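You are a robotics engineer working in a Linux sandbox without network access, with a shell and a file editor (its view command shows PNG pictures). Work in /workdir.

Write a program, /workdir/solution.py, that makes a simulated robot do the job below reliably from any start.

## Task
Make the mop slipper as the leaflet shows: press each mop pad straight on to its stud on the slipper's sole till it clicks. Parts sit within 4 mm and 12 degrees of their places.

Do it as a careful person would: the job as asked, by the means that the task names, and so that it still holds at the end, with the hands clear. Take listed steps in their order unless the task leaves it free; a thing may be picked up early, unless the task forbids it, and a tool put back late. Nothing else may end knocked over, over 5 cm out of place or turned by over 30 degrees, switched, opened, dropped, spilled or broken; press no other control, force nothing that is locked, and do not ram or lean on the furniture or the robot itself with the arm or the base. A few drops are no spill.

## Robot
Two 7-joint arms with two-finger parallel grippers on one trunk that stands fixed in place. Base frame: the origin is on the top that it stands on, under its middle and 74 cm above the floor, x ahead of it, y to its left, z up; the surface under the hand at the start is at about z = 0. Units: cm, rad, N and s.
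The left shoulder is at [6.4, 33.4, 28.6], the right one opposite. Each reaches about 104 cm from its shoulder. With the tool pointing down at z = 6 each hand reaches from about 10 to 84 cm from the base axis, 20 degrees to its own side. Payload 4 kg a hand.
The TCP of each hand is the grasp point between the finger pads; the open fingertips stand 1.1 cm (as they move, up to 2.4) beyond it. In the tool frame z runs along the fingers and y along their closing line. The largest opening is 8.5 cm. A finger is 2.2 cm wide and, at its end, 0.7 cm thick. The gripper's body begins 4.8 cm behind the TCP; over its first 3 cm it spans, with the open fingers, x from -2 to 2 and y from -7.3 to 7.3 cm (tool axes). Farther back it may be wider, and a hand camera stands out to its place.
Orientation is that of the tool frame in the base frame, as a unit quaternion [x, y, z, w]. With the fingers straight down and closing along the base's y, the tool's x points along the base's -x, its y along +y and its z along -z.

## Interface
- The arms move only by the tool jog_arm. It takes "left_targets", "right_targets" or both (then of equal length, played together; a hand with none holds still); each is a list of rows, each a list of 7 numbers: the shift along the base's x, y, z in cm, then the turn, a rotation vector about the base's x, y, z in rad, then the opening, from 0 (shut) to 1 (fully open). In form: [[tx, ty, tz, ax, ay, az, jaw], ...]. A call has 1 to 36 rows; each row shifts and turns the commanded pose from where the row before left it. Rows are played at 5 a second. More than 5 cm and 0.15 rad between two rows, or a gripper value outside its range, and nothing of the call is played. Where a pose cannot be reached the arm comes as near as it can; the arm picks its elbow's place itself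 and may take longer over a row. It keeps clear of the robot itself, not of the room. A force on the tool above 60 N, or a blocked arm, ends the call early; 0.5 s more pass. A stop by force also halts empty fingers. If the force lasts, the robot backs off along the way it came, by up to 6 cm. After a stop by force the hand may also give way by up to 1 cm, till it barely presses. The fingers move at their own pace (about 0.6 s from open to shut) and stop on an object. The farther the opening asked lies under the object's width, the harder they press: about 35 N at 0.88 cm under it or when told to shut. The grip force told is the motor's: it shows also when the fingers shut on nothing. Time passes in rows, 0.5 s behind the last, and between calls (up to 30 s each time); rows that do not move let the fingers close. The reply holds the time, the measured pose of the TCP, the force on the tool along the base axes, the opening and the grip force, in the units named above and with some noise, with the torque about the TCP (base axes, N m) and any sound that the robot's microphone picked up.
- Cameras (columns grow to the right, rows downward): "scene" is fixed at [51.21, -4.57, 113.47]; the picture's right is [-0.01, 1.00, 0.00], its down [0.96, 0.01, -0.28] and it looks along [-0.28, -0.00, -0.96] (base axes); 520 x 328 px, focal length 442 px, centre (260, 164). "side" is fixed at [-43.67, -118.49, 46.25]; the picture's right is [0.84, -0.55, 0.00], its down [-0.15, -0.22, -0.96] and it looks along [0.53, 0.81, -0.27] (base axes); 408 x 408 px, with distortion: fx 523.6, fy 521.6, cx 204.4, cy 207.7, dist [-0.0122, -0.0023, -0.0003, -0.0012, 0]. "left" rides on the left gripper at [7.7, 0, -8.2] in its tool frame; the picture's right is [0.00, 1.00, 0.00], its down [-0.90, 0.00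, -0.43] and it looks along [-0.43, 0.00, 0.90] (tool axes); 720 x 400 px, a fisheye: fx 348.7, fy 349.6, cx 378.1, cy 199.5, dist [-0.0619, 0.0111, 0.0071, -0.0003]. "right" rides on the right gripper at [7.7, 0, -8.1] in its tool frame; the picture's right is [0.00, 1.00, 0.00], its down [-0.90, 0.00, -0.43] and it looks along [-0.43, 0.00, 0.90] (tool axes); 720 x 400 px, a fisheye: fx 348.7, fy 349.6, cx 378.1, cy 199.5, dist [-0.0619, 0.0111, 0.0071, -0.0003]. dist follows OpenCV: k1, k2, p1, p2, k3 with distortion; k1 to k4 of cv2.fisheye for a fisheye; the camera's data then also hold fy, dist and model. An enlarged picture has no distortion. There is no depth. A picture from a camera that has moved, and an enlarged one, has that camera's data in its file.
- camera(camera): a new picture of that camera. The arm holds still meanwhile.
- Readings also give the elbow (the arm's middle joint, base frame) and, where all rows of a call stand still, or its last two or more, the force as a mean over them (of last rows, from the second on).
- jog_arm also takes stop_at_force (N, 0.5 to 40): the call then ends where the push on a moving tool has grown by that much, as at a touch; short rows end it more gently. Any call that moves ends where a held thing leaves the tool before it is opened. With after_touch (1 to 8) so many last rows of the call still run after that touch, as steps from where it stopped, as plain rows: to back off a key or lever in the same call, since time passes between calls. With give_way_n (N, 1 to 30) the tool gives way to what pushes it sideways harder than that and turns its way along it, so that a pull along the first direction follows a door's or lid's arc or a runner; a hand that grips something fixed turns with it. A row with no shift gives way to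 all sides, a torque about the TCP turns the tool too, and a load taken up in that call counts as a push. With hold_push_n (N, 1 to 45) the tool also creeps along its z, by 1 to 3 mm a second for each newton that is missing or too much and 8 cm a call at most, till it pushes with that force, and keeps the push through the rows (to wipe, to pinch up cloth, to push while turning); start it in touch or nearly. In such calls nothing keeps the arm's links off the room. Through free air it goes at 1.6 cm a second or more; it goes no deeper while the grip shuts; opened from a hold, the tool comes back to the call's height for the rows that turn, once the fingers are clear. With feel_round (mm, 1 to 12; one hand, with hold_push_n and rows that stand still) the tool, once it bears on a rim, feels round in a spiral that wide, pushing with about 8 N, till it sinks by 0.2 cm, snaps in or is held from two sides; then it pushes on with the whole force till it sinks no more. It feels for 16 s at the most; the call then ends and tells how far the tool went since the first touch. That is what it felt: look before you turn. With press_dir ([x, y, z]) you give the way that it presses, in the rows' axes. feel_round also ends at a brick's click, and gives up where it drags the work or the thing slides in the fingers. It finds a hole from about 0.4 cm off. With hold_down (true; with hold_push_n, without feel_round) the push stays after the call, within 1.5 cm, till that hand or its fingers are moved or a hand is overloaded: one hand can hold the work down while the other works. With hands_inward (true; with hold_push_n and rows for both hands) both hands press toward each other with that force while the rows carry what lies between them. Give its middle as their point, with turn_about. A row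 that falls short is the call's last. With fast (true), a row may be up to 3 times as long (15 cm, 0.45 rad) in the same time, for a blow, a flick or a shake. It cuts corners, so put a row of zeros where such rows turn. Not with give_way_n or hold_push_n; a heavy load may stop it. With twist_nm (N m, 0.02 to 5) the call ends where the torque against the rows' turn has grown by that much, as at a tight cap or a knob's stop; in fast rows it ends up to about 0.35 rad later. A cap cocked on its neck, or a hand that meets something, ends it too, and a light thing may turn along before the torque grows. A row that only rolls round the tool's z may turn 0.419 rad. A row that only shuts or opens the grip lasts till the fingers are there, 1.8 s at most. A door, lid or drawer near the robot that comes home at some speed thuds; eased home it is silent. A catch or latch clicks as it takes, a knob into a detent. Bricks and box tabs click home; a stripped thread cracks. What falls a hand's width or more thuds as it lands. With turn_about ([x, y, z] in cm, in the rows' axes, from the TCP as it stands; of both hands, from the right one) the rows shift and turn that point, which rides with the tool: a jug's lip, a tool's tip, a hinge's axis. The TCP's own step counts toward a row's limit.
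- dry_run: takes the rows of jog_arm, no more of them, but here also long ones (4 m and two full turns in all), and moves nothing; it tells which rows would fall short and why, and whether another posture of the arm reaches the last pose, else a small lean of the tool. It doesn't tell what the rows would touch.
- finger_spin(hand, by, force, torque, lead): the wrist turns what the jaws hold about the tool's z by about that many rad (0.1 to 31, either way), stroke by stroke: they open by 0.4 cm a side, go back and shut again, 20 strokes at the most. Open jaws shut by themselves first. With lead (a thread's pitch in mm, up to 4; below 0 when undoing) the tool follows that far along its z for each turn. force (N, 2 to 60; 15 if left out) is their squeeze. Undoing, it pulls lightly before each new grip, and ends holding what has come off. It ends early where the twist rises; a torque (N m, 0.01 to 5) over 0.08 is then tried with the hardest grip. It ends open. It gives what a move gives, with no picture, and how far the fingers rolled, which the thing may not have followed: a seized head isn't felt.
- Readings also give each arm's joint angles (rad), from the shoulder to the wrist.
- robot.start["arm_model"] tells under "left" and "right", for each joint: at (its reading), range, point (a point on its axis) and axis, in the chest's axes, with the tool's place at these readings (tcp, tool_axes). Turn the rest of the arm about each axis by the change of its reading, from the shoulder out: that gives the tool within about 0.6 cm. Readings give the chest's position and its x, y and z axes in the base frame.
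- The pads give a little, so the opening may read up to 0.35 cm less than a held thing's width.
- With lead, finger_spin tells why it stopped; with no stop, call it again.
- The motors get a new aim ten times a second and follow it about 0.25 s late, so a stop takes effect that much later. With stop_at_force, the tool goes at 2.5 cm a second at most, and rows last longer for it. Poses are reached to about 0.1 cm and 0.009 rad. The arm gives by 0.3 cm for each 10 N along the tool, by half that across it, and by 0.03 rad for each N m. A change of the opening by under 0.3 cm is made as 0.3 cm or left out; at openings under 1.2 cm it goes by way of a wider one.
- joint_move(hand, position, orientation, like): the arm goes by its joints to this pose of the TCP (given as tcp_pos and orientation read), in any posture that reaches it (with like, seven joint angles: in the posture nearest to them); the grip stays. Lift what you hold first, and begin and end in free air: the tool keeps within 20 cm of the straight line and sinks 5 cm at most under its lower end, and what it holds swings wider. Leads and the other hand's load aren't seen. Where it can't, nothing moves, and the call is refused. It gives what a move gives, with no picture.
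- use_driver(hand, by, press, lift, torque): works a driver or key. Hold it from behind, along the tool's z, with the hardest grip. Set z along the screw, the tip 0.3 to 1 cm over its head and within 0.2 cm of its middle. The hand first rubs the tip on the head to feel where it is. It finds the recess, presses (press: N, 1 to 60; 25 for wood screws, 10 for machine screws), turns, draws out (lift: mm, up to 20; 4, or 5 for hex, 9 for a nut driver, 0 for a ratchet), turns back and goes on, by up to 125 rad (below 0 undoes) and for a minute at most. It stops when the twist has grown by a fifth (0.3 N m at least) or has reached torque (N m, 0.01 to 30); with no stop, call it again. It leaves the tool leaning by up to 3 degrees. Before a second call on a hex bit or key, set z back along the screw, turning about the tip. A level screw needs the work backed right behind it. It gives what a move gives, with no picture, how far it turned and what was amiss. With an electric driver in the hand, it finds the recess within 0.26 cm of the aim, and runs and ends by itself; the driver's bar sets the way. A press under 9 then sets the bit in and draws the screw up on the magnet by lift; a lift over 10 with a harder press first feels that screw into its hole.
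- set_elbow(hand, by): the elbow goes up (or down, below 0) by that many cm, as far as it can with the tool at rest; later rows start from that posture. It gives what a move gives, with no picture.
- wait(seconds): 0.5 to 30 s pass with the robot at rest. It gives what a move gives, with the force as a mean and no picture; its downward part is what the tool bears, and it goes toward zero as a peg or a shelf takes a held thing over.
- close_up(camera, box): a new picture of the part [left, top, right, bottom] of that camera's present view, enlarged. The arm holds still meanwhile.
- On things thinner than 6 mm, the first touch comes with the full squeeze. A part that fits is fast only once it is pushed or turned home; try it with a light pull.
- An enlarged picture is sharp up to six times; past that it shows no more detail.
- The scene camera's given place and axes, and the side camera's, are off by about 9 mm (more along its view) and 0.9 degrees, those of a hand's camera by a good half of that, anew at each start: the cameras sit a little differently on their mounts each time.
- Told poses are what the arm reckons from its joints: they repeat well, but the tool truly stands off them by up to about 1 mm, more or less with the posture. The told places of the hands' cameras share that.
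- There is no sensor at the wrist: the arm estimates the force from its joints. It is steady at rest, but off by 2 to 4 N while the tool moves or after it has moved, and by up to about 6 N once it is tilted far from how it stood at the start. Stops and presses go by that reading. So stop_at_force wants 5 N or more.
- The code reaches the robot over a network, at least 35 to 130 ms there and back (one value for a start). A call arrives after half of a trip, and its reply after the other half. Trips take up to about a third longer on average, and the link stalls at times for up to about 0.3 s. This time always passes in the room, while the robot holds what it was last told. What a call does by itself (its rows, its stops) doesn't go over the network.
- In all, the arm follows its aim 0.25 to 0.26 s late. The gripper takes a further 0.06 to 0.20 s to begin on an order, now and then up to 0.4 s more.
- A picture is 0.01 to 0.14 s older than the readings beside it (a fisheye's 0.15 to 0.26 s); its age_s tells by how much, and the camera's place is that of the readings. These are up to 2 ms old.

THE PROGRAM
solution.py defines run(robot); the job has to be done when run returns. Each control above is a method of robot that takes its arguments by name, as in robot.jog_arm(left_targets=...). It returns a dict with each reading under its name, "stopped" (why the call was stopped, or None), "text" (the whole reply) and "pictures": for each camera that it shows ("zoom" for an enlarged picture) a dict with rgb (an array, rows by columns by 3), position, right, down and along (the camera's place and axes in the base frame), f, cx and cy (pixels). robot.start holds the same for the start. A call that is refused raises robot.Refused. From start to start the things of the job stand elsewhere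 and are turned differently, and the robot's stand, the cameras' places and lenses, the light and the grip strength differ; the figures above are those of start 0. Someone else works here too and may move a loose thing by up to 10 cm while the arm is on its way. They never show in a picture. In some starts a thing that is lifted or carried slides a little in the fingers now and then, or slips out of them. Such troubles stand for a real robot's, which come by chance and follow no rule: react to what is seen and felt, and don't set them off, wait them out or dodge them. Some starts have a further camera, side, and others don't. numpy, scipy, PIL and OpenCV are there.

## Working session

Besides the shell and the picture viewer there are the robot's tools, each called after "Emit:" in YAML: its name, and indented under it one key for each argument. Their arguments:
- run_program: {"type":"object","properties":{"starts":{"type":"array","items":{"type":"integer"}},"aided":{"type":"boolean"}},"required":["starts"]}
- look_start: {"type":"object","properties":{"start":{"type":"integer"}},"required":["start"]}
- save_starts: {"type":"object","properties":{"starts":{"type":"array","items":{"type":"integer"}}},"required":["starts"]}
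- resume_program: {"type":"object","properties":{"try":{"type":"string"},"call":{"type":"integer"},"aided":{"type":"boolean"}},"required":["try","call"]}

Start 0 reads:
clock: 0.0
left_tcp_pos: [45.92, -1.95, 36.57]
left_orientation: [0.0, 1.0, 0.0, 0.0]
left_contact_force: [0.0, 0.0, 0.0]
left_moment: [0.0, 0.0, 0.0]
left_gripper_width: 8.52
left_grasp_force: 0.0
left_joint angles: [0.71, 0.545, -0.012, 0.932, 0.007, 1.665, 2.421]
left_elbow: [22.9, 19.2, 64.6]
right_tcp_pos: [37.35, -50.32, 38.92]
right_orientation: [0.0, 1.0, 0.0, -0.001]
right_contact_force: [0.0, 0.0, 0.0]
right_moment: [0.0, 0.0, 0.0]
right_gripper_width: 8.52
right_grasp_force: 0.0
right_joint angles: [0.016, 0.105, 0.6, 1.499, -0.059, 1.557, -2.559]
right_elbow: [10.81, -33.59, 70.4]
chest position: [-0.0, -0.0, 28.59]
chest axes: [[1.0, -0.0001, 0.0], [0.0001, 1.0, 0.0], [0.0, 0.0, 1.0]]
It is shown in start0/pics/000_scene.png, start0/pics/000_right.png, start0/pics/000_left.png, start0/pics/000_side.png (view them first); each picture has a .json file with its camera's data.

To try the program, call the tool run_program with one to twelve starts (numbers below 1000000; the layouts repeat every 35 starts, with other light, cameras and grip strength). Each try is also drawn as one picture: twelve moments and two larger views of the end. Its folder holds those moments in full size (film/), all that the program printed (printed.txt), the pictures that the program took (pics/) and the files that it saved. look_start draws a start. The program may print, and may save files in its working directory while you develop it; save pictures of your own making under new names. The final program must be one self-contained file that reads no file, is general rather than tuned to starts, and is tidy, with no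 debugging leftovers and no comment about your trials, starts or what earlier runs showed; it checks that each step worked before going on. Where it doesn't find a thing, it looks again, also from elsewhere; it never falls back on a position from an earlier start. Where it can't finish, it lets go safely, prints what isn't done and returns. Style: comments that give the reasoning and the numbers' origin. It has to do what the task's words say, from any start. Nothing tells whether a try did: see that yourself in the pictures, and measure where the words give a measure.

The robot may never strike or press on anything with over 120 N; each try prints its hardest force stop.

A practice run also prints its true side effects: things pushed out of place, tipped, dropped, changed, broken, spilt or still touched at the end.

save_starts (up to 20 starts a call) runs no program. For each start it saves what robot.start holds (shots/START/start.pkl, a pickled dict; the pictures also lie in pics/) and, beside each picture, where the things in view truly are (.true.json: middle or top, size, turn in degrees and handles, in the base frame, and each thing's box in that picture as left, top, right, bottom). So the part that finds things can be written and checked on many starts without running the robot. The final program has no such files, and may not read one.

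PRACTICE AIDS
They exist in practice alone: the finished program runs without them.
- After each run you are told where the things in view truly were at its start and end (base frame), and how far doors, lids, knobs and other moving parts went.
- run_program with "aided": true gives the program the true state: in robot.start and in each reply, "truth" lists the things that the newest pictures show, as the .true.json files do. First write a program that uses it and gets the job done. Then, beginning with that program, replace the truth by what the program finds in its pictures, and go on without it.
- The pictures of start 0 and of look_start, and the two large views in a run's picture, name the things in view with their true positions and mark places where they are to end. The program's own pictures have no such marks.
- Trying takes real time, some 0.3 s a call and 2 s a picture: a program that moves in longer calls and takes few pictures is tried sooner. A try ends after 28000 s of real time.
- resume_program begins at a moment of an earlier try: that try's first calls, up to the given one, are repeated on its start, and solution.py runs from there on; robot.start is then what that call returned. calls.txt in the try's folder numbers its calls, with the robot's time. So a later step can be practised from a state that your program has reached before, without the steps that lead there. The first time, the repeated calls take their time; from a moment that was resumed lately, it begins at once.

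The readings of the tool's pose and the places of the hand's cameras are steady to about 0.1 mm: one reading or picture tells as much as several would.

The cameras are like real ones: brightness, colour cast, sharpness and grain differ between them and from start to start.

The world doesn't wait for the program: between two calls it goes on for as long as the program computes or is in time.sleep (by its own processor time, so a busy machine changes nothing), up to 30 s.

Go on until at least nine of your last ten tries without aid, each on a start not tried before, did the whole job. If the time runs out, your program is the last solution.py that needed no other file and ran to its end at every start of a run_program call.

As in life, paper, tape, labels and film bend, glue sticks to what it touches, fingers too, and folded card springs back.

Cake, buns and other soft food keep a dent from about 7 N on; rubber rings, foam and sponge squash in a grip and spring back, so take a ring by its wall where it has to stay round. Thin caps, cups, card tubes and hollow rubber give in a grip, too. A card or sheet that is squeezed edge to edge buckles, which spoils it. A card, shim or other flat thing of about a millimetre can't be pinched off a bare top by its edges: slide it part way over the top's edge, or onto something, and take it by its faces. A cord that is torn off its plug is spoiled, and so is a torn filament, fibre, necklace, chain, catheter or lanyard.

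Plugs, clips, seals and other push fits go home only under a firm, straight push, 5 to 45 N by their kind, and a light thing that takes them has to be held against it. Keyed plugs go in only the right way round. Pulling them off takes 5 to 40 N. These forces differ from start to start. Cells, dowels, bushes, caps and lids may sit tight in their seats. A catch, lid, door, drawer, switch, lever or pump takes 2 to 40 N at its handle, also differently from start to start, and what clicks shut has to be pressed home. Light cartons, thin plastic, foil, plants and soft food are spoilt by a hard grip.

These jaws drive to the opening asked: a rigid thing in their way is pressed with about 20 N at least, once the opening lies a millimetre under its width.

```bash
cd /workdir; ls -laR . | head -50; for f in start0/pics/*.json; do echo $f; cat $f; echo; done; nproc; free -g; python3 -c "import cv2, scipy, numpy; print(cv2.__version__, scipy.__version__, numpy.__version__)"; pip list 2>/dev/null
```

```text
.:
total 16
drwxr-xr-x  4 agent agent 4096 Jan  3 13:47 .
drwxr-xr-x 22 root  root  4096 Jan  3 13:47 ..
drwxr-xr-x  2 agent agent 4096 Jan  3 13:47 pics
drwxr-xr-x  3 agent agent 4096 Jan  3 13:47 start0

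./pics:
total 8
drwxr-xr-x 2 agent agent 4096 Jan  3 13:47 .
drwxr-xr-x 4 agent agent 4096 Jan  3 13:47 ..

./start0:
total 12
drwxr-xr-x 3 agent agent 4096 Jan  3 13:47 .
drwxr-xr-x 4 agent agent 4096 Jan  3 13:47 ..
drwxr-xr-x 2 agent agent 4096 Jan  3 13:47 pics

./start0/pics:
total 1260
drwxr-xr-x 2 agent agent   4096 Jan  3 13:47 .
drwxr-xr-x 3 agent agent   4096 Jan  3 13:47 ..
-rw-r--r-- 1 agent agent    267 Jan  1  1970 000_left.json
-rw-r--r-- 1 agent agent 383640 Jan  1  1970 000_left.png
-rw-r--r-- 1 agent agent    270 Jan  1  1970 000_right.json
-rw-r--r-- 1 agent agent 348101 Jan  1  1970 000_right.png
-rw-r--r-- 1 agent agent    196 Jan  1  1970 000_scene.json
-rw-r--r-- 1 agent agent 272006 Jan  1  1970 000_scene.png
-rw-r--r-- 1 agent agent    279 Jan  1  1970 000_side.json
-rw-r--r-- 1 agent agent 257136 Jan  1  1970 000_side.png
start0/pics/000_left.json
{"position": [38.41, -2.05, 44.71], "right": [0.0, 1.0, -0.0006], "down": [0.9024, 0.0002, 0.4309], "along": [0.4309, -0.0006, -0.9024], "f": 348.7, "cx": 378.1, "cy": 199.5, "fy": 349.6, "dist": [-0.0619, 0.0111, 0.0071, -0.0003], "model": "fisheye", "age_s": 0.242}
start0/pics/000_right.json
{"position": [29.77, -50.27, 46.99], "right": [-0.0004, 1.0, -0.0008], "down": [0.903, 0.0007, 0.4296], "along": [0.4296, -0.0005, -0.903], "f": 348.7, "cx": 378.1, "cy": 199.5, "fy": 349.6, "dist": [-0.0619, 0.0111, 0.0071, -0.0003], "model": "fisheye", "age_s": 0.245}
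start0/pics/000_scene.json
{"position": [51.21, -4.57, 113.47], "right": [-0.0122, 0.9999, 0.0], "down": [0.9587, 0.0117, -0.2843], "along": [-0.2843, -0.0035, -0.9587], "f": 441.9, "cx": 260.0, "cy": 164.0, "age_s": 0.064}
start0/pics/000_side.json
{"position": [-43.67, -118.49, 46.25], "right": [0.8373, -0.5468, 0.0], "down": [-0.1466, -0.2245, -0.9634], "along": [0.5267, 0.8066, -0.2682], "f": 523.6, "cx": 204.4, "cy": 207.7, "fy": 521.6, "dist": [-0.0122, -0.0023, -0.0003, -0.0012, 0], "model": "radial", "age_s": 0.072}
2
               total        used        free      shared  buff/cache   available
Mem:               3           0           3           0           0           3
Swap:              0           0           0
4.12.0 1.16.1 2.3.5
```

View /workdir/start0/pics/000_scene.png

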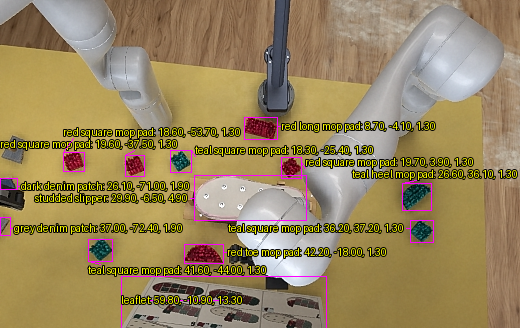

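View /workdir/start0/pics/000_left.png

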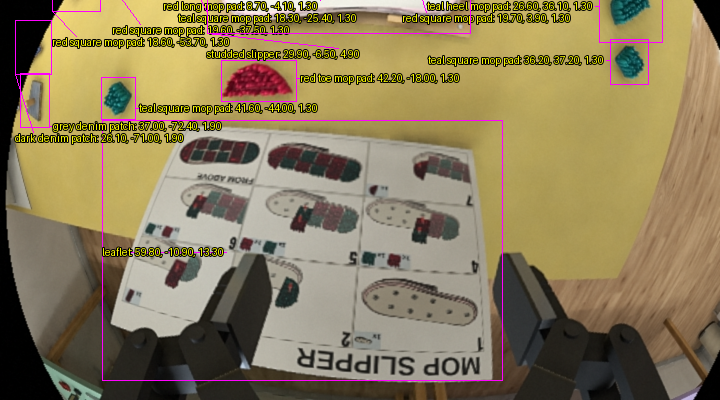

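View /workdir/start0/pics/000_right.png

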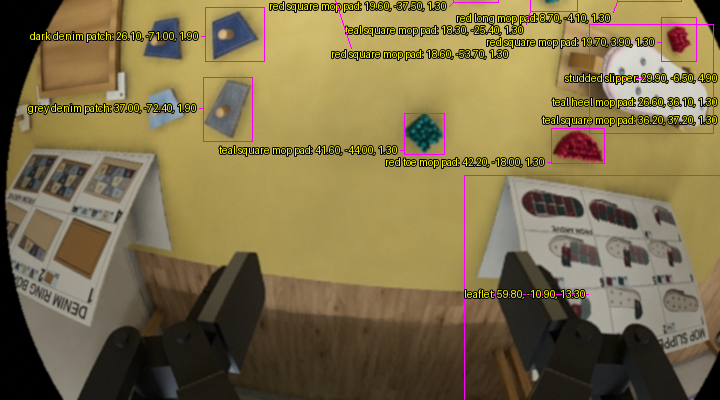

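View /workdir/start0/pics/000_side.png

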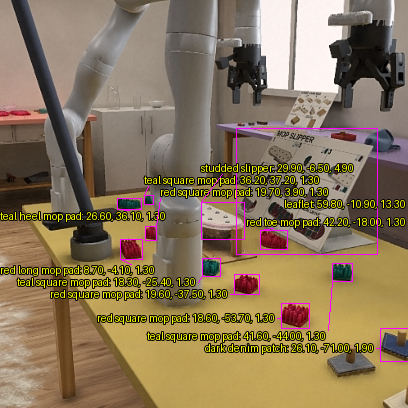

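Emit:
save_starts:
  starts: [0,1,2,3,4,5,6,7,8,9,10,11,12,13,14,15,16,17,18,19]

```text
shots/0: start.pkl, pics/000_scene.true.json, pics/000_right.true.json, pics/000_left.true.json, pics/000_side.true.json
shots/1: start.pkl, pics/000_scene.true.json, pics/000_right.true.json, pics/000_left.true.json, pics/000_side.true.json
shots/2: start.pkl, pics/000_scene.true.json, pics/000_right.true.json, pics/000_left.true.json, pics/000_side.true.json
shots/3: start.pkl, pics/000_scene.true.json, pics/000_right.true.json, pics/000_left.true.json, pics/000_side.true.json
shots/4: start.pkl, pics/000_scene.true.json, pics/000_right.true.json, pics/000_left.true.json, pics/000_side.true.json
shots/5: start.pkl, pics/000_scene.true.json, pics/000_right.true.json, pics/000_left.true.json, pics/000_side.true.json
shots/6: start.pkl, pics/000_scene.true.json, pics/000_right.true.json, pics/000_left.true.json, pics/000_side.true.json
shots/7: start.pkl, pics/000_scene.true.json, pics/000_right.true.json, pics/000_left.true.json, pics/000_side.true.json
shots/8: start.pkl, pics/000_scene.true.json, pics/000_right.true.json, pics/000_left.true.json, pics/000_side.true.json
shots/9: start.pkl, pics/000_scene.true.json, pics/000_right.true.json, pics/000_left.true.json, pics/000_side.true.json
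shots/10: start.pkl, pics/000_scene.true.json, pics/000_right.true.json, pics/000_left.true.json, pics/000_side.true.json
shots/11: start.pkl, pics/000_scene.true.json, pics/000_right.true.json, pics/000_left.true.json, pics/000_side.true.json
shots/12: start.pkl, pics/000_scene.true.json, pics/000_right.true.json, pics/000_left.true.json, pics/000_side.true.json
shots/13: start.pkl, pics/000_scene.true.json, pics/000_right.true.json, pics/000_left.true.json, pics/000_side.true.json
shots/14: start.pkl, pics/000_scene.true.json, pics/000_right.true.json, pics/000_left.true.json, pics/000_side.true.json
shots/15: start.pkl, pics/000_scene.true.json, pics/000_right.true.json, pics/000_left.true.json, pics/000_side.true.json
shots/16: start.pkl, pics/000_scene.true.json, pics/000_right.true.json, pics/000_left.true.json, pics/000_side.true.json
shots/17: start.pkl, pics/000_scene.true.json, pics/000_right.true.json, pics/000_left.true.json, pics/000_side.true.json
shots/18: start.pkl, pics/000_scene.true.json, pics/000_right.true.json, pics/000_left.true.json, pics/000_side.true.json
shots/19: start.pkl, pics/000_scene.true.json, pics/000_right.true.json, pics/000_left.true.json, pics/000_side.true.json
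```

Emit:
save_starts:
  starts: [20,21,22,23,24,25,26,27,28,29,30,31,32,33,34,35,36,37,38,39]

```text
shots/20: start.pkl, pics/000_scene.true.json, pics/000_right.true.json, pics/000_left.true.json, pics/000_side.true.json
shots/21: start.pkl, pics/000_scene.true.json, pics/000_right.true.json, pics/000_left.true.json, pics/000_side.true.json
shots/22: start.pkl, pics/000_scene.true.json, pics/000_right.true.json, pics/000_left.true.json, pics/000_side.true.json
shots/23: start.pkl, pics/000_scene.true.json, pics/000_right.true.json, pics/000_left.true.json, pics/000_side.true.json
shots/24: start.pkl, pics/000_scene.true.json, pics/000_right.true.json, pics/000_left.true.json, pics/000_side.true.json
shots/25: start.pkl, pics/000_scene.true.json, pics/000_right.true.json, pics/000_left.true.json, pics/000_side.true.json
shots/26: start.pkl, pics/000_scene.true.json, pics/000_right.true.json, pics/000_left.true.json, pics/000_side.true.json
shots/27: start.pkl, pics/000_scene.true.json, pics/000_right.true.json, pics/000_left.true.json, pics/000_side.true.json
shots/28: start.pkl, pics/000_scene.true.json, pics/000_right.true.json, pics/000_left.true.json, pics/000_side.true.json
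shots/29: start.pkl, pics/000_scene.true.json, pics/000_right.true.json, pics/000_left.true.json, pics/000_side.true.json
shots/30: start.pkl, pics/000_scene.true.json, pics/000_right.true.json, pics/000_left.true.json, pics/000_side.true.json
shots/31: start.pkl, pics/000_scene.true.json, pics/000_right.true.json, pics/000_left.true.json, pics/000_side.true.json
shots/32: start.pkl, pics/000_scene.true.json, pics/000_right.true.json, pics/000_left.true.json, pics/000_side.true.json
shots/33: start.pkl, pics/000_scene.true.json, pics/000_right.true.json, pics/000_left.true.json, pics/000_side.true.json
shots/34: start.pkl, pics/000_scene.true.json, pics/000_right.true.json, pics/000_left.true.json, pics/000_side.true.json
shots/35: start.pkl, pics/000_scene.true.json, pics/000_right.true.json, pics/000_left.true.json, pics/000_side.true.json
shots/36: start.pkl, pics/000_scene.true.json, pics/000_right.true.json, pics/000_left.true.json, pics/000_side.true.json
shots/37: start.pkl, pics/000_scene.true.json, pics/000_right.true.json, pics/000_left.true.json, pics/000_side.true.json
shots/38: start.pkl, pics/000_scene.true.json, pics/000_right.true.json, pics/000_left.true.json, pics/000_side.true.json
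shots/39: start.pkl, pics/000_scene.true.json, pics/000_right.true.json, pics/000_left.true.json, pics/000_side.true.json
```

```bash
cd /workdir; ls -R shots/0; cat shots/0/pics/000_scene.true.json; python3 -c "
import pickle
s=pickle.load(open('shots/0/start.pkl','rb'))
for k,v in s.items():
    if k=='pictures':
        for c,p in v.items(): print(c,{a:(b.shape if a=='rgb' else b) for a,b in p.items()})
    else: print(k,':',v)
"
```

```text
shots/0:
pics
start.pkl

shots/0/pics:
000_left.json
000_left.png
000_left.true.json
000_right.json
000_right.png
000_right.true.json
000_scene.json
000_scene.png
000_scene.true.json
000_side.json
000_side.png
000_side.true.json
{"time_s": 0.0, "things": [{"name": "teal heel mop pad", "centre": [26.6, 36.1, 1.3], "size": [4.4, 8.3, 2.6], "yaw": 38.0, "tilt": 0, "foot_top_z": [0.0, 2.6], "box": [402, 183, 431, 210]}, {"name": "red long mop pad", "centre": [8.7, -4.1, 1.3], "size": [4.0, 8.3, 2.6], "yaw": -14.0, "tilt": 0, "foot_top_z": [0.0, 2.6], "box": [244, 117, 277, 139]}, {"name": "teal square mop pad", "centre": [18.3, -25.4, 1.3], "size": [4.0, 4.0, 2.6], "yaw": -56.0, "tilt": 0, "foot_top_z": [0.0, 2.6], "box": [170, 150, 191, 172]}, {"name": "red square mop pad", "centre": [19.7, 3.9, 1.3], "size": [4.0, 4.0, 2.6], "yaw": -145.0, "tilt": 0, "foot_top_z": [0.0, 2.6], "box": [281, 157, 301, 178]}, {"name": "red square mop pad", "centre": [19.6, -37.5, 1.3], "size": [4.0, 4.0, 2.6], "yaw": -67.0, "tilt": 0, "foot_top_z": [0.0, 2.6], "box": [125, 155, 144, 176]}, {"name": "teal square mop pad", "centre": [36.2, 37.2, 1.3], "size": [4.0, 4.0, 2.6], "yaw": 48.0, "tilt": 0, "foot_top_z": [0.0, 2.6], "box": [410, 220, 433, 242]}, {"name": "teal square mop pad", "centre": [41.6, -44.0, 1.3], "size": [4.0, 4.0, 2.6], "yaw": 133.0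, "tilt": 0, "foot_top_z": [0.0, 2.6], "box": [88, 239, 112, 261]}, {"name": "red square mop pad", "centre": [18.6, -53.7, 1.3], "size": [4.0, 4.0, 2.6], "yaw": -158.0, "tilt": 0, "foot_top_z": [0.0, 2.6], "box": [63, 152, 84, 171]}, {"name": "red toe mop pad", "centre": [42.2, -18.0, 1.3], "size": [4.4, 9.7, 2.6], "yaw": 178.0, "tilt": 0, "foot_top_z": [0.0, 2.6], "box": [184, 244, 223, 263]}, {"name": "leaflet", "centre": [59.8, -10.9, 13.3], "size": [42.0, 19.3, 26.5], "yaw": -96.0, "tilt": 0, "foot_top_z": [0.0, 26.5], "box": [121, 276, 326, 328]}, {"name": "studded slipper", "centre": [29.9, -6.5, 4.9], "size": [27.8, 11.3, 7.4], "yaw": -96.0, "tilt": 0, "foot_top_z": [1.2, 8.6], "box": [194, 175, 306, 220]}, {"name": "grey denim patch", "centre": [37.0, -72.4, 1.9], "size": [5.3, 8.4, 3.7], "yaw": -116.0, "tilt": 0, "foot_top_z": [0.0, 3.7], "box": [0, 217, 10, 235]}, {"name": "dark denim patch", "centre": [26.1, -71.0, 1.9], "size": [7.5, 5.6, 3.7], "yaw": -74.0, "tilt": 0, "foot_top_z": [0.0, 3.7], "box": [0, 178, 17, 189]}]}stopped : None
text : clock: 0.0
left_tcp_pos: [45.92, -1.95, 36.57]
left_orientation: [0.0, 1.0, 0.0, 0.0]
left_contact_force: [0.0, 0.0, 0.0]
left_moment: [0.0, 0.0, 0.0]
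left_gripper_width: 8.52
left_grasp_force: 0.0
left_joint angles: [0.71, 0.545, -0.012, 0.932, 0.007, 1.665, 2.421]
left_elbow: [22.9, 19.2, 64.6]
right_tcp_pos: [37.35, -50.32, 38.92]
right_orientation: [0.0, 1.0, 0.0, -0.001]
right_contact_force: [0.0, 0.0, 0.0]
right_moment: [0.0, 0.0, 0.0]
right_gripper_width: 8.52
right_grasp_force: 0.0
right_joint angles: [0.016, 0.105, 0.6, 1.499, -0.059, 1.557, -2.559]
right_elbow: [10.81, -33.59, 70.4]
chest position: [-0.0, -0.0, 28.59]
chest axes: [[1.0, -0.0001, 0.0], [0.0001, 1.0, 0.0], [0.0, 0.0, 1.0]]
clock : 0.0
left_tcp_pos : [45.92, -1.95, 36.57]
left_orientation : [0.0, 1.0, 0.0, 0.0]
left_contact_force : [0.0, 0.0, 0.0]
left_moment : [0.0, 0.0, 0.0]
left_gripper_width : 8.52
left_grasp_force : 0.0
left_joint angles : [0.71, 0.545, -0.012, 0.932, 0.007, 1.665, 2.421]
left_elbow : [22.9, 19.2, 64.6]
right_tcp_pos : [37.35, -50.32, 38.92]
right_orientation : [0.0, 1.0, 0.0, -0.001]
right_contact_force : [0.0, 0.0, 0.0]
right_moment : [0.0, 0.0, 0.0]
right_gripper_width : 8.52
right_grasp_force : 0.0
right_joint angles : [0.016, 0.105, 0.6, 1.499, -0.059, 1.557, -2.559]
right_elbow : [10.81, -33.59, 70.4]
chest position : [-0.0, -0.0, 28.59]
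chest axes : [[1.0, -0.0001, 0.0], [0.0001, 1.0, 0.0], [0.0, 0.0, 1.0]]
scene {'position': array([ 51.21,  -4.57, 113.47]), 'right': array([-0.0122,  0.9999,  0.    ]), 'down': array([ 0.9587,  0.0117, -0.2843]), 'along': array([-0.2843, -0.0035, -0.9587]), 'f': 441.9, 'cx': 260.0, 'cy': 164.0, 'age_s': 0.064, 'rgb': (328, 520, 3)}
right {'position': array([ 29.77, -50.27,  46.99]), 'right': array([-4.e-04,  1.e+00, -8.e-04]), 'down': array([9.030e-01, 7.000e-04, 4.296e-01]), 'along': array([ 4.296e-01, -5.000e-04, -9.030e-01]), 'f': 348.7, 'cx': 378.1, 'cy': 199.5, 'fy': 349.6, 'dist': array([-0.0619,  0.0111,  0.0071, -0.0003]), 'model': 'fisheye', 'age_s': 0.245, 'rgb': (400, 720, 3)}
left {'position': array([38.41, -2.05, 44.71]), 'right': array([ 0.e+00,  1.e+00, -6.e-04]), 'down': array([9.024e-01, 2.000e-04, 4.309e-01]), 'along': array([ 4.309e-01, -6.000e-04, -9.024e-01]), 'f': 348.7, 'cx': 378.1, 'cy': 199.5, 'fy': 349.6, 'dist': array([-0.0619,  0.0111,  0.0071, -0.0003]), 'model': 'fisheye', 'age_s': 0.242, 'rgb': (400, 720, 3)}
side {'position': array([ -43.67, -118.49,   46.25]), 'right': array([ 0.8373, -0.5468,  0.    ]), 'down': array([-0.1466, -0.2245, -0.9634]), 'along': array([ 0.5267,  0.8066, -0.2682]), 'f': 523.6, 'cx': 204.4, 'cy': 207.7, 'fy': 521.6, 'dist': array([-0.0122, -0.0023, -0.0003, -0.0012,  0.    ]), 'model': 'radial', 'age_s': 0.072, 'rgb': (408, 408, 3)}
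arm_model : {'left': {'at': [0.71052, 0.54454, -0.01292, 0.93235, 0.00716, 1.66452, 2.42095], 'range': [[-3.05433, 3.05433], [-2.19911, 2.19911], [-3.05433, 3.05433], [0.03491, 2.53073], [-3.05433, 3.05433], [-2.04204, 2.04204], [-3.05433, 3.05433]], 'point': [[6.0, 33.0, -12.83], [6.35, 33.41, 0.0], [15.03, 26.78, 18.0], [22.87, 19.19, 36.0], [38.03, 5.02, 37.95], [45.94, -1.96, 38.95], [45.94, -1.97, 22.2]], 'axis': [[0.0, 0.0, -1.0], [0.6523, 0.758, 0.0], [0.3927, -0.3379, 0.8554], [0.6606, 0.7507, -0.0067], [0.7479, -0.6572, 0.0937], [0.6601, 0.7512, 0.0004], [0.0004, 0.0003, -1.0]], 'slides': [False, False, False, False, False, False, False], 'tcp': [45.94, -1.96, 8.0], 'tool_axes': [[-1.0, 0.0003, -0.0003], [0.0003, 1.0, 0.0003], [0.0004, 0.0003, -1.0]]}, 'right': {'at': [0.01501, 0.10542, 0.5997, 1.49906, -0.05917, 1.55648, -2.55865], 'range': [[-3.05433, 3.05433], [-2.19911, 2.19911], [-3.05433, 3.05433], [0.03491, 2.53073], [-3.05433, 3.05433], [-2.04204, 2.04204], [-3.05433, 3.05433]], 'point': [[6.0, -33.0, -12.83], [6.01, -33.54, 0.0], [8.23, -34.14, 20.92], [10.79, -33.58, 41.81], [28.54, -44.52, 41.45], [37.39, -50.34, 41.29], [37.38, -50.32, 24.54]], 'axis': [[0.0, 0.0, 1.0], [-0.0149, 0.9999, 0.0], [-0.1052, -0.0016, -0.9944], [0.5489, 0.8338, -0.0594], [-0.8346, 0.5506, 0.0153], [0.5507, 0.8347, -0.0003], [0.001, -0.0003, 1.0]], 'slides': [False, False, False, False, False, False, False], 'tcp': [37.37, -50.31, 10.34], 'tool_axes': [[-1.0, 0.0002, 0.001], [0.0002, 1.0, 0.0003], [-0.001, 0.0003, -1.0]]}}
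```

```bash
cd /workdir; mkdir -p dev; cat > dev/mont.py <<'EOF'
import pickle, sys, numpy as np, cv2
def mont(ims, cols):
    h=max(i.shape[0] for i in ims); w=max(i.shape[1] for i in ims)
    rows=(len(ims)+cols-1)//cols
    out=np.zeros((rows*h,cols*w,3),np.uint8)
    for k,i in enumerate(ims):
        out[k//cols*h:k//cols*h+i.shape[0],k%cols*w:k%cols*w+i.shape[1]]=i
    return out
if __name__=='__main__':
    for j in range(0,36,12):
        ims=[]
        for s in range(j,j+12):
            st=pickle.load(open(f'shots/{s}/start.pkl','rb'))
            im=st['pictures']['scene']['rgb'][:,:,::-1].copy()
            cv2.putText(im,str(s),(5,20),0,0.7,(255,0,255),2)
            ims.append(im)
        cv2.imwrite(f'dev/scene_{j}.png',mont(ims,3))
EOF
python3 dev/mont.py
python3 - <<'EOF'
import pickle, json, glob
for s in range(40):
    st=pickle.load(open(f'/workdir/shots/{s}/start.pkl','rb'))
    th={}
    for f in glob.glob(f'/workdir/shots/{s}/pics/*.true.json'):
        for t in json.load(open(f))['things']:
            th[(t['name'],tuple(t['centre']))]=t
    sl=[t for t in th.values() if 'slipper' in t['name']]
    lf=[t for t in th.values() if t['name']=='leaflet']
    pads=[t for t in th.values() if 'pad' in t['name']]
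    print(s,st['left_tcp_pos'],st['right_tcp_pos'],[(t['centre'],t['size'],t['yaw']) for t in sl+lf],len(pads), st['pictures']['scene']['position'], st['chest position'])
EOF
```

```text
0 [45.92, -1.95, 36.57] [37.35, -50.32, 38.92] [([29.9, -6.5, 4.9], [27.8, 11.3, 7.4], -96.0), ([59.8, -10.9, 13.3], [42.0, 19.3, 26.5], -96.0)] 9 [ 51.21  -4.57 113.47] [-0.0, -0.0, 28.59]
1 [42.43, 17.59, 36.1] [41.45, -19.92, 36.4] [([41.7, -0.7, 4.9], [27.8, 11.3, 7.4], -1.0), ([46.4, 30.8, 13.3], [42.0, 19.3, 26.5], 0.0)] 9 [ 69.28 -47.63 135.67] [-0.01, 0.0, 28.58]
2 [45.57, -6.58, 37.24] [45.29, -63.72, 30.77] [([23.0, -8.3, 4.9], [27.8, 11.3, 7.4], -44.0), ([35.1, 20.2, 13.3], [42.0, 19.3, 26.5], -42.0)] 9 [-15.76 -41.54 111.93] [0.01, 0.0, 28.58]
3 [35.55, 12.28, 40.53] [46.28, -28.65, 36.41] [([31.4, 7.1, 4.9], [27.8, 11.3, 7.4], -92.0), ([61.5, 4.9, 13.3], [42.0, 19.3, 26.5], -92.0)] 9 [ 47.    -2.91 151.76] [0.0, -0.0, 28.56]
4 [53.65, -8.59, 27.63] [38.12, -49.78, 39.25] [([25.8, -6.2, 4.9], [27.8, 11.3, 7.4], -93.0), ([57.2, -2.4, 13.3], [42.0, 19.3, 26.5], -91.0)] 9 [-13.64  -4.68 116.13] [0.0, 0.01, 28.58]
5 [53.82, 7.53, 35.61] [46.69, -27.82, 30.61] [([28.5, 8.4, 4.9], [27.8, 11.3, 7.4], -93.0), ([57.3, 13.9, 13.3], [42.0, 19.3, 26.5], -91.0)] 9 [ -2.08  -2.82 115.29] [-0.0, -0.01, 28.59]
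6 [43.29, 15.62, 33.78] [42.87, -16.67, 35.08] [([48.9, -5.0, 4.9], [27.8, 11.3, 7.4], -3.0), ([49.6, 25.8, 13.3], [42.0, 19.3, 26.5], -4.0)] 9 [ 62.45 -62.6  143.01] [-0.01, 0.01, 28.58]
7 [45.91, 2.4, 35.94] [49.22, -37.7, 32.67] [([30.7, 7.0, 4.9], [27.8, 11.3, 7.4], -86.0), ([57.3, 16.7, 13.3], [42.0, 19.3, 26.5], -84.0)] 9 [ 49.77  -0.38 116.68] [0.01, -0.0, 28.58]
8 [41.68, 19.53, 29.81] [43.41, -15.22, 33.49] [([32.1, 17.6, 4.9], [27.8, 11.3, 7.4], -90.0), ([63.3, 11.5, 13.3], [42.0, 19.3, 26.5], -93.0)] 9 [  1.42  -8.44 104.94] [0.01, 0.02, 28.58]
9 [46.51, 28.06, 32.5] [36.0, -10.83, 35.01] [([52.9, 1.0, 4.9], [27.8, 11.3, 7.4], 179.0), ([58.2, -29.4, 13.3], [42.0, 19.3, 26.5], 179.0)] 9 [ 73.29  48.73 148.46] [-0.0, -0.01, 28.57]
10 [48.13, 25.35, 34.57] [44.36, -12.18, 29.81] [([28.6, 19.5, 4.9], [27.8, 11.3, 7.4], -84.0), ([58.4, 24.4, 13.3], [42.0, 19.3, 26.5], -83.0)] 9 [  6.16  12.21 109.4 ] [-0.01, 0.01, 28.57]
11 [35.84, 11.15, 38.81] [47.84, -25.78, 30.74] [([30.4, 1.6, 4.9], [27.8, 11.3, 7.4], -87.0), ([61.8, 5.6, 13.3], [42.0, 19.3, 26.5], -87.0)] 9 [-13.99 -14.52 109.55] [0.02, -0.0, 28.57]
12 [53.54, 9.13, 30.84] [45.75, -29.37, 36.37] [([32.5, 3.6, 4.9], [27.8, 11.3, 7.4], -92.0), ([64.3, 7.8, 13.3], [42.0, 19.3, 26.5], -91.0)] 9 [  8.1    7.05 112.39] [0.0, -0.01, 28.58]
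13 [36.64, 8.71, 39.11] [47.2, -27.04, 31.5] [([41.3, 2.0, 4.9], [27.8, 11.3, 7.4], 4.0), ([52.9, 31.9, 13.3], [42.0, 19.3, 26.5], 4.0)] 9 [ 38.95 -25.58 116.34] [0.0, 0.02, 28.59]
14 [45.91, 2.61, 39.86] [41.76, -46.28, 34.88] [([25.6, -3.7, 4.9], [27.8, 11.3, 7.4], -87.0), ([52.1, 0.3, 13.3], [42.0, 19.3, 26.5], -87.0)] 9 [ -6.94  -4.61 112.21] [0.01, 0.01, 28.58]
15 [45.28, 7.74, 31.25] [40.96, -20.86, 37.3] [([30.0, 11.5, 4.9], [27.8, 11.3, 7.4], -84.0), ([60.6, 5.6, 13.3], [42.0, 19.3, 26.5], -78.0)] 9 [  3.76   3.87 116.35] [-0.01, 0.01, 28.59]
16 [44.34, 12.51, 31.84] [48.23, -25.03, 30.0] [([31.7, 7.0, 4.9], [27.8, 11.3, 7.4], -94.0), ([62.5, 13.1, 13.3], [42.0, 19.3, 26.5], -92.0)] 9 [ 52.07  12.06 154.95] [0.0, 0.0, 28.56]
17 [38.7, 59.11, 35.77] [37.08, 5.98, 36.47] [([34.8, 45.9, 4.9], [27.8, 11.3, 7.4], -96.0), ([59.8, 54.3, 13.3], [42.0, 19.3, 26.5], -79.0)] 9 [ 43.87  38.09 158.64] [0.01, 0.0, 28.59]
18 [46.14, 28.76, 31.03] [37.47, -3.72, 30.18] [([31.6, 17.4, 4.9], [27.8, 11.3, 7.4], -91.0), ([59.7, 7.6, 13.3], [42.0, 19.3, 26.5], -85.0)] 9 [-25.19  29.75 145.81] [-0.0, -0.0, 28.58]
19 [36.5, 9.1, 35.0] [41.59, -19.55, 33.53] [([32.9, 7.8, 4.9], [27.8, 11.3, 7.4], -87.0), ([63.4, 9.7, 13.3], [42.0, 19.3, 26.5], -87.0)] 9 [ -3.36  -0.12 107.67] [-0.01, -0.01, 28.59]
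20 [45.85, -3.78, 37.57] [42.78, -45.86, 36.81] [([31.1, -20.0, 4.9], [27.8, 11.3, 7.4], -88.0), ([58.7, -11.9, 13.3], [42.0, 19.3, 26.5], -81.0)] 9 [-13.61 -31.28 151.52] [0.02, 0.01, 28.58]
21 [34.16, 15.83, 39.69] [34.39, -15.26, 38.69] [([43.9, 0.2, 4.9], [27.8, 11.3, 7.4], 0.0), ([44.2, 30.1, 13.3], [42.0, 19.3, 26.5], 4.0)] 9 [ 78.86 -48.14 148.47] [-0.0, 0.02, 28.59]
22 [43.95, 13.47, 33.65] [40.56, -21.75, 39.7] [([30.1, 20.0, 4.9], [27.8, 11.3, 7.4], -85.0), ([57.1, 33.6, 13.3], [42.0, 19.3, 26.5], -79.0)] 9 [ 54.88   5.26 151.  ] [-0.01, 0.0, 28.58]
23 [36.61, 8.73, 37.45] [45.85, -42.79, 32.94] [([34.6, 12.2, 4.9], [27.8, 11.3, 7.4], -95.0), ([62.0, 20.8, 13.3], [42.0, 19.3, 26.5], -109.0)] 9 [ 50.57  12.65 118.42] [0.0, 0.0, 28.6]
24 [45.35, 7.59, 36.1] [39.8, -23.05, 39.19] [([29.5, 0.3, 4.9], [27.8, 11.3, 7.4], -92.0), ([58.7, -3.2, 13.3], [42.0, 19.3, 26.5], -94.0)] 9 [  3.86 -11.76 106.  ] [-0.02, 0.01, 28.56]
25 [35.8, 11.65, 40.4] [40.33, -22.13, 39.52] [([31.8, 12.3, 4.9], [27.8, 11.3, 7.4], -93.0), ([59.5, 4.3, 13.3], [42.0, 19.3, 26.5], -90.0)] 9 [ -2.47  26.91 151.33] [0.02, -0.01, 28.57]
26 [45.76, -4.54, 39.53] [41.1, -45.66, 35.16] [([24.7, -3.2, 4.9], [27.8, 11.3, 7.4], -87.0), ([52.7, 1.6, 13.3], [42.0, 19.3, 26.5], -88.0)] 9 [  7.59   7.39 151.94] [-0.02, -0.0, 28.59]
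27 [36.6, 8.62, 40.03] [31.81, -20.12, 39.96] [([30.9, 7.7, 4.9], [27.8, 11.3, 7.4], -92.0), ([57.5, 6.8, 13.3], [42.0, 19.3, 26.5], -99.0)] 9 [ -7.14 -11.83 111.21] [0.02, 0.01, 28.57]
28 [43.7, 14.19, 30.26] [36.28, -28.29, 33.52] [([31.8, 17.6, 4.9], [27.8, 11.3, 7.4], -85.0), ([56.4, 31.3, 13.3], [42.0, 19.3, 26.5], -82.0)] 9 [  3.26  15.41 114.63] [-0.01, 0.0, 28.57]
29 [43.37, 15.16, 31.47] [47.16, -26.98, 34.1] [([48.4, -0.1, 4.9], [27.8, 11.3, 7.4], 4.0), ([46.8, 30.8, 13.3], [42.0, 19.3, 26.5], 4.0)] 9 [ 48.34 -31.89 116.82] [-0.01, 0.01, 28.58]
30 [47.39, 26.7, 30.83] [36.13, -10.53, 39.01] [([31.8, 12.6, 4.9], [27.8, 11.3, 7.4], -96.0), ([62.7, 7.3, 13.3], [42.0, 19.3, 26.5], -98.0)] 9 [  1.03  -6.6  111.38] [-0.01, 0.01, 28.59]
31 [43.4, 32.71, 34.59] [37.53, -2.17, 35.56] [([27.8, 17.1, 4.9], [27.8, 11.3, 7.4], -84.0), ([56.6, 23.9, 13.3], [42.0, 19.3, 26.5], -84.0)] 9 [  0.78  -8.92 114.07] [0.0, -0.01, 28.57]
32 [45.9, -2.6, 36.74] [46.43, -42.1, 34.89] [([29.4, -0.1, 4.9], [27.8, 11.3, 7.4], -95.0), ([59.6, -4.1, 13.3], [42.0, 19.3, 26.5], -95.0)] 9 [-25.81 -28.5  142.02] [-0.0, 0.03, 28.59]
33 [46.52, 28.15, 30.09] [36.2, -10.23, 36.17] [([46.0, -3.0, 4.9], [27.8, 11.3, 7.4], 1.0), ([45.0, 28.2, 13.3], [42.0, 19.3, 26.5], 2.0)] 9 [ 56.26 -23.16 100.99] [0.0, -0.02, 28.58]
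34 [37.01, 6.92, 39.24] [32.47, -32.63, 37.72] [([28.5, -8.9, 4.9], [27.8, 11.3, 7.4], -45.0), ([50.1, 13.6, 13.3], [42.0, 19.3, 26.5], -44.0)] 9 [ 28.42 -61.89 142.5 ] [-0.0, 0.01, 28.57]
35 [45.95, -1.78, 38.24] [36.92, -44.89, 36.27] [([29.9, -6.5, 4.9], [27.8, 11.3, 7.4], -96.0), ([59.8, -10.9, 13.3], [42.0, 19.3, 26.5], -96.0)] 9 [ 39.04  -2.5  151.73] [0.01, -0.0, 28.57]
36 [35.86, 11.33, 40.46] [35.76, -11.81, 39.31] [([41.7, -0.7, 4.9], [27.8, 11.3, 7.4], -1.0), ([46.4, 30.8, 13.3], [42.0, 19.3, 26.5], 0.0)] 9 [ 61.03 -29.82 105.47] [-0.0, -0.01, 28.59]
37 [45.34, -7.6, 32.74] [44.03, -57.58, 33.16] [([23.0, -8.3, 4.9], [27.8, 11.3, 7.4], -44.0), ([35.1, 20.2, 13.3], [42.0, 19.3, 26.5], -42.0)] 9 [ 34.51 -24.71 115.47] [-0.01, -0.0, 28.57]
38 [36.91, 7.35, 38.07] [47.61, -26.24, 29.72] [([31.4, 7.1, 4.9], [27.8, 11.3, 7.4], -92.0), ([61.5, 4.9, 13.3], [42.0, 19.3, 26.5], -92.0)] 9 [ -4.19 -19.03 113.29] [-0.01, 0.0, 28.6]
39 [36.99, -6.98, 40.47] [41.43, -58.78, 36.21] [([25.8, -6.2, 4.9], [27.8, 11.3, 7.4], -93.0), ([57.2, -2.4, 13.3], [42.0, 19.3, 26.5], -91.0)] 9 [ 26.2   -8.67 123.1 ] [-0.01, 0.02, 28.59]
```

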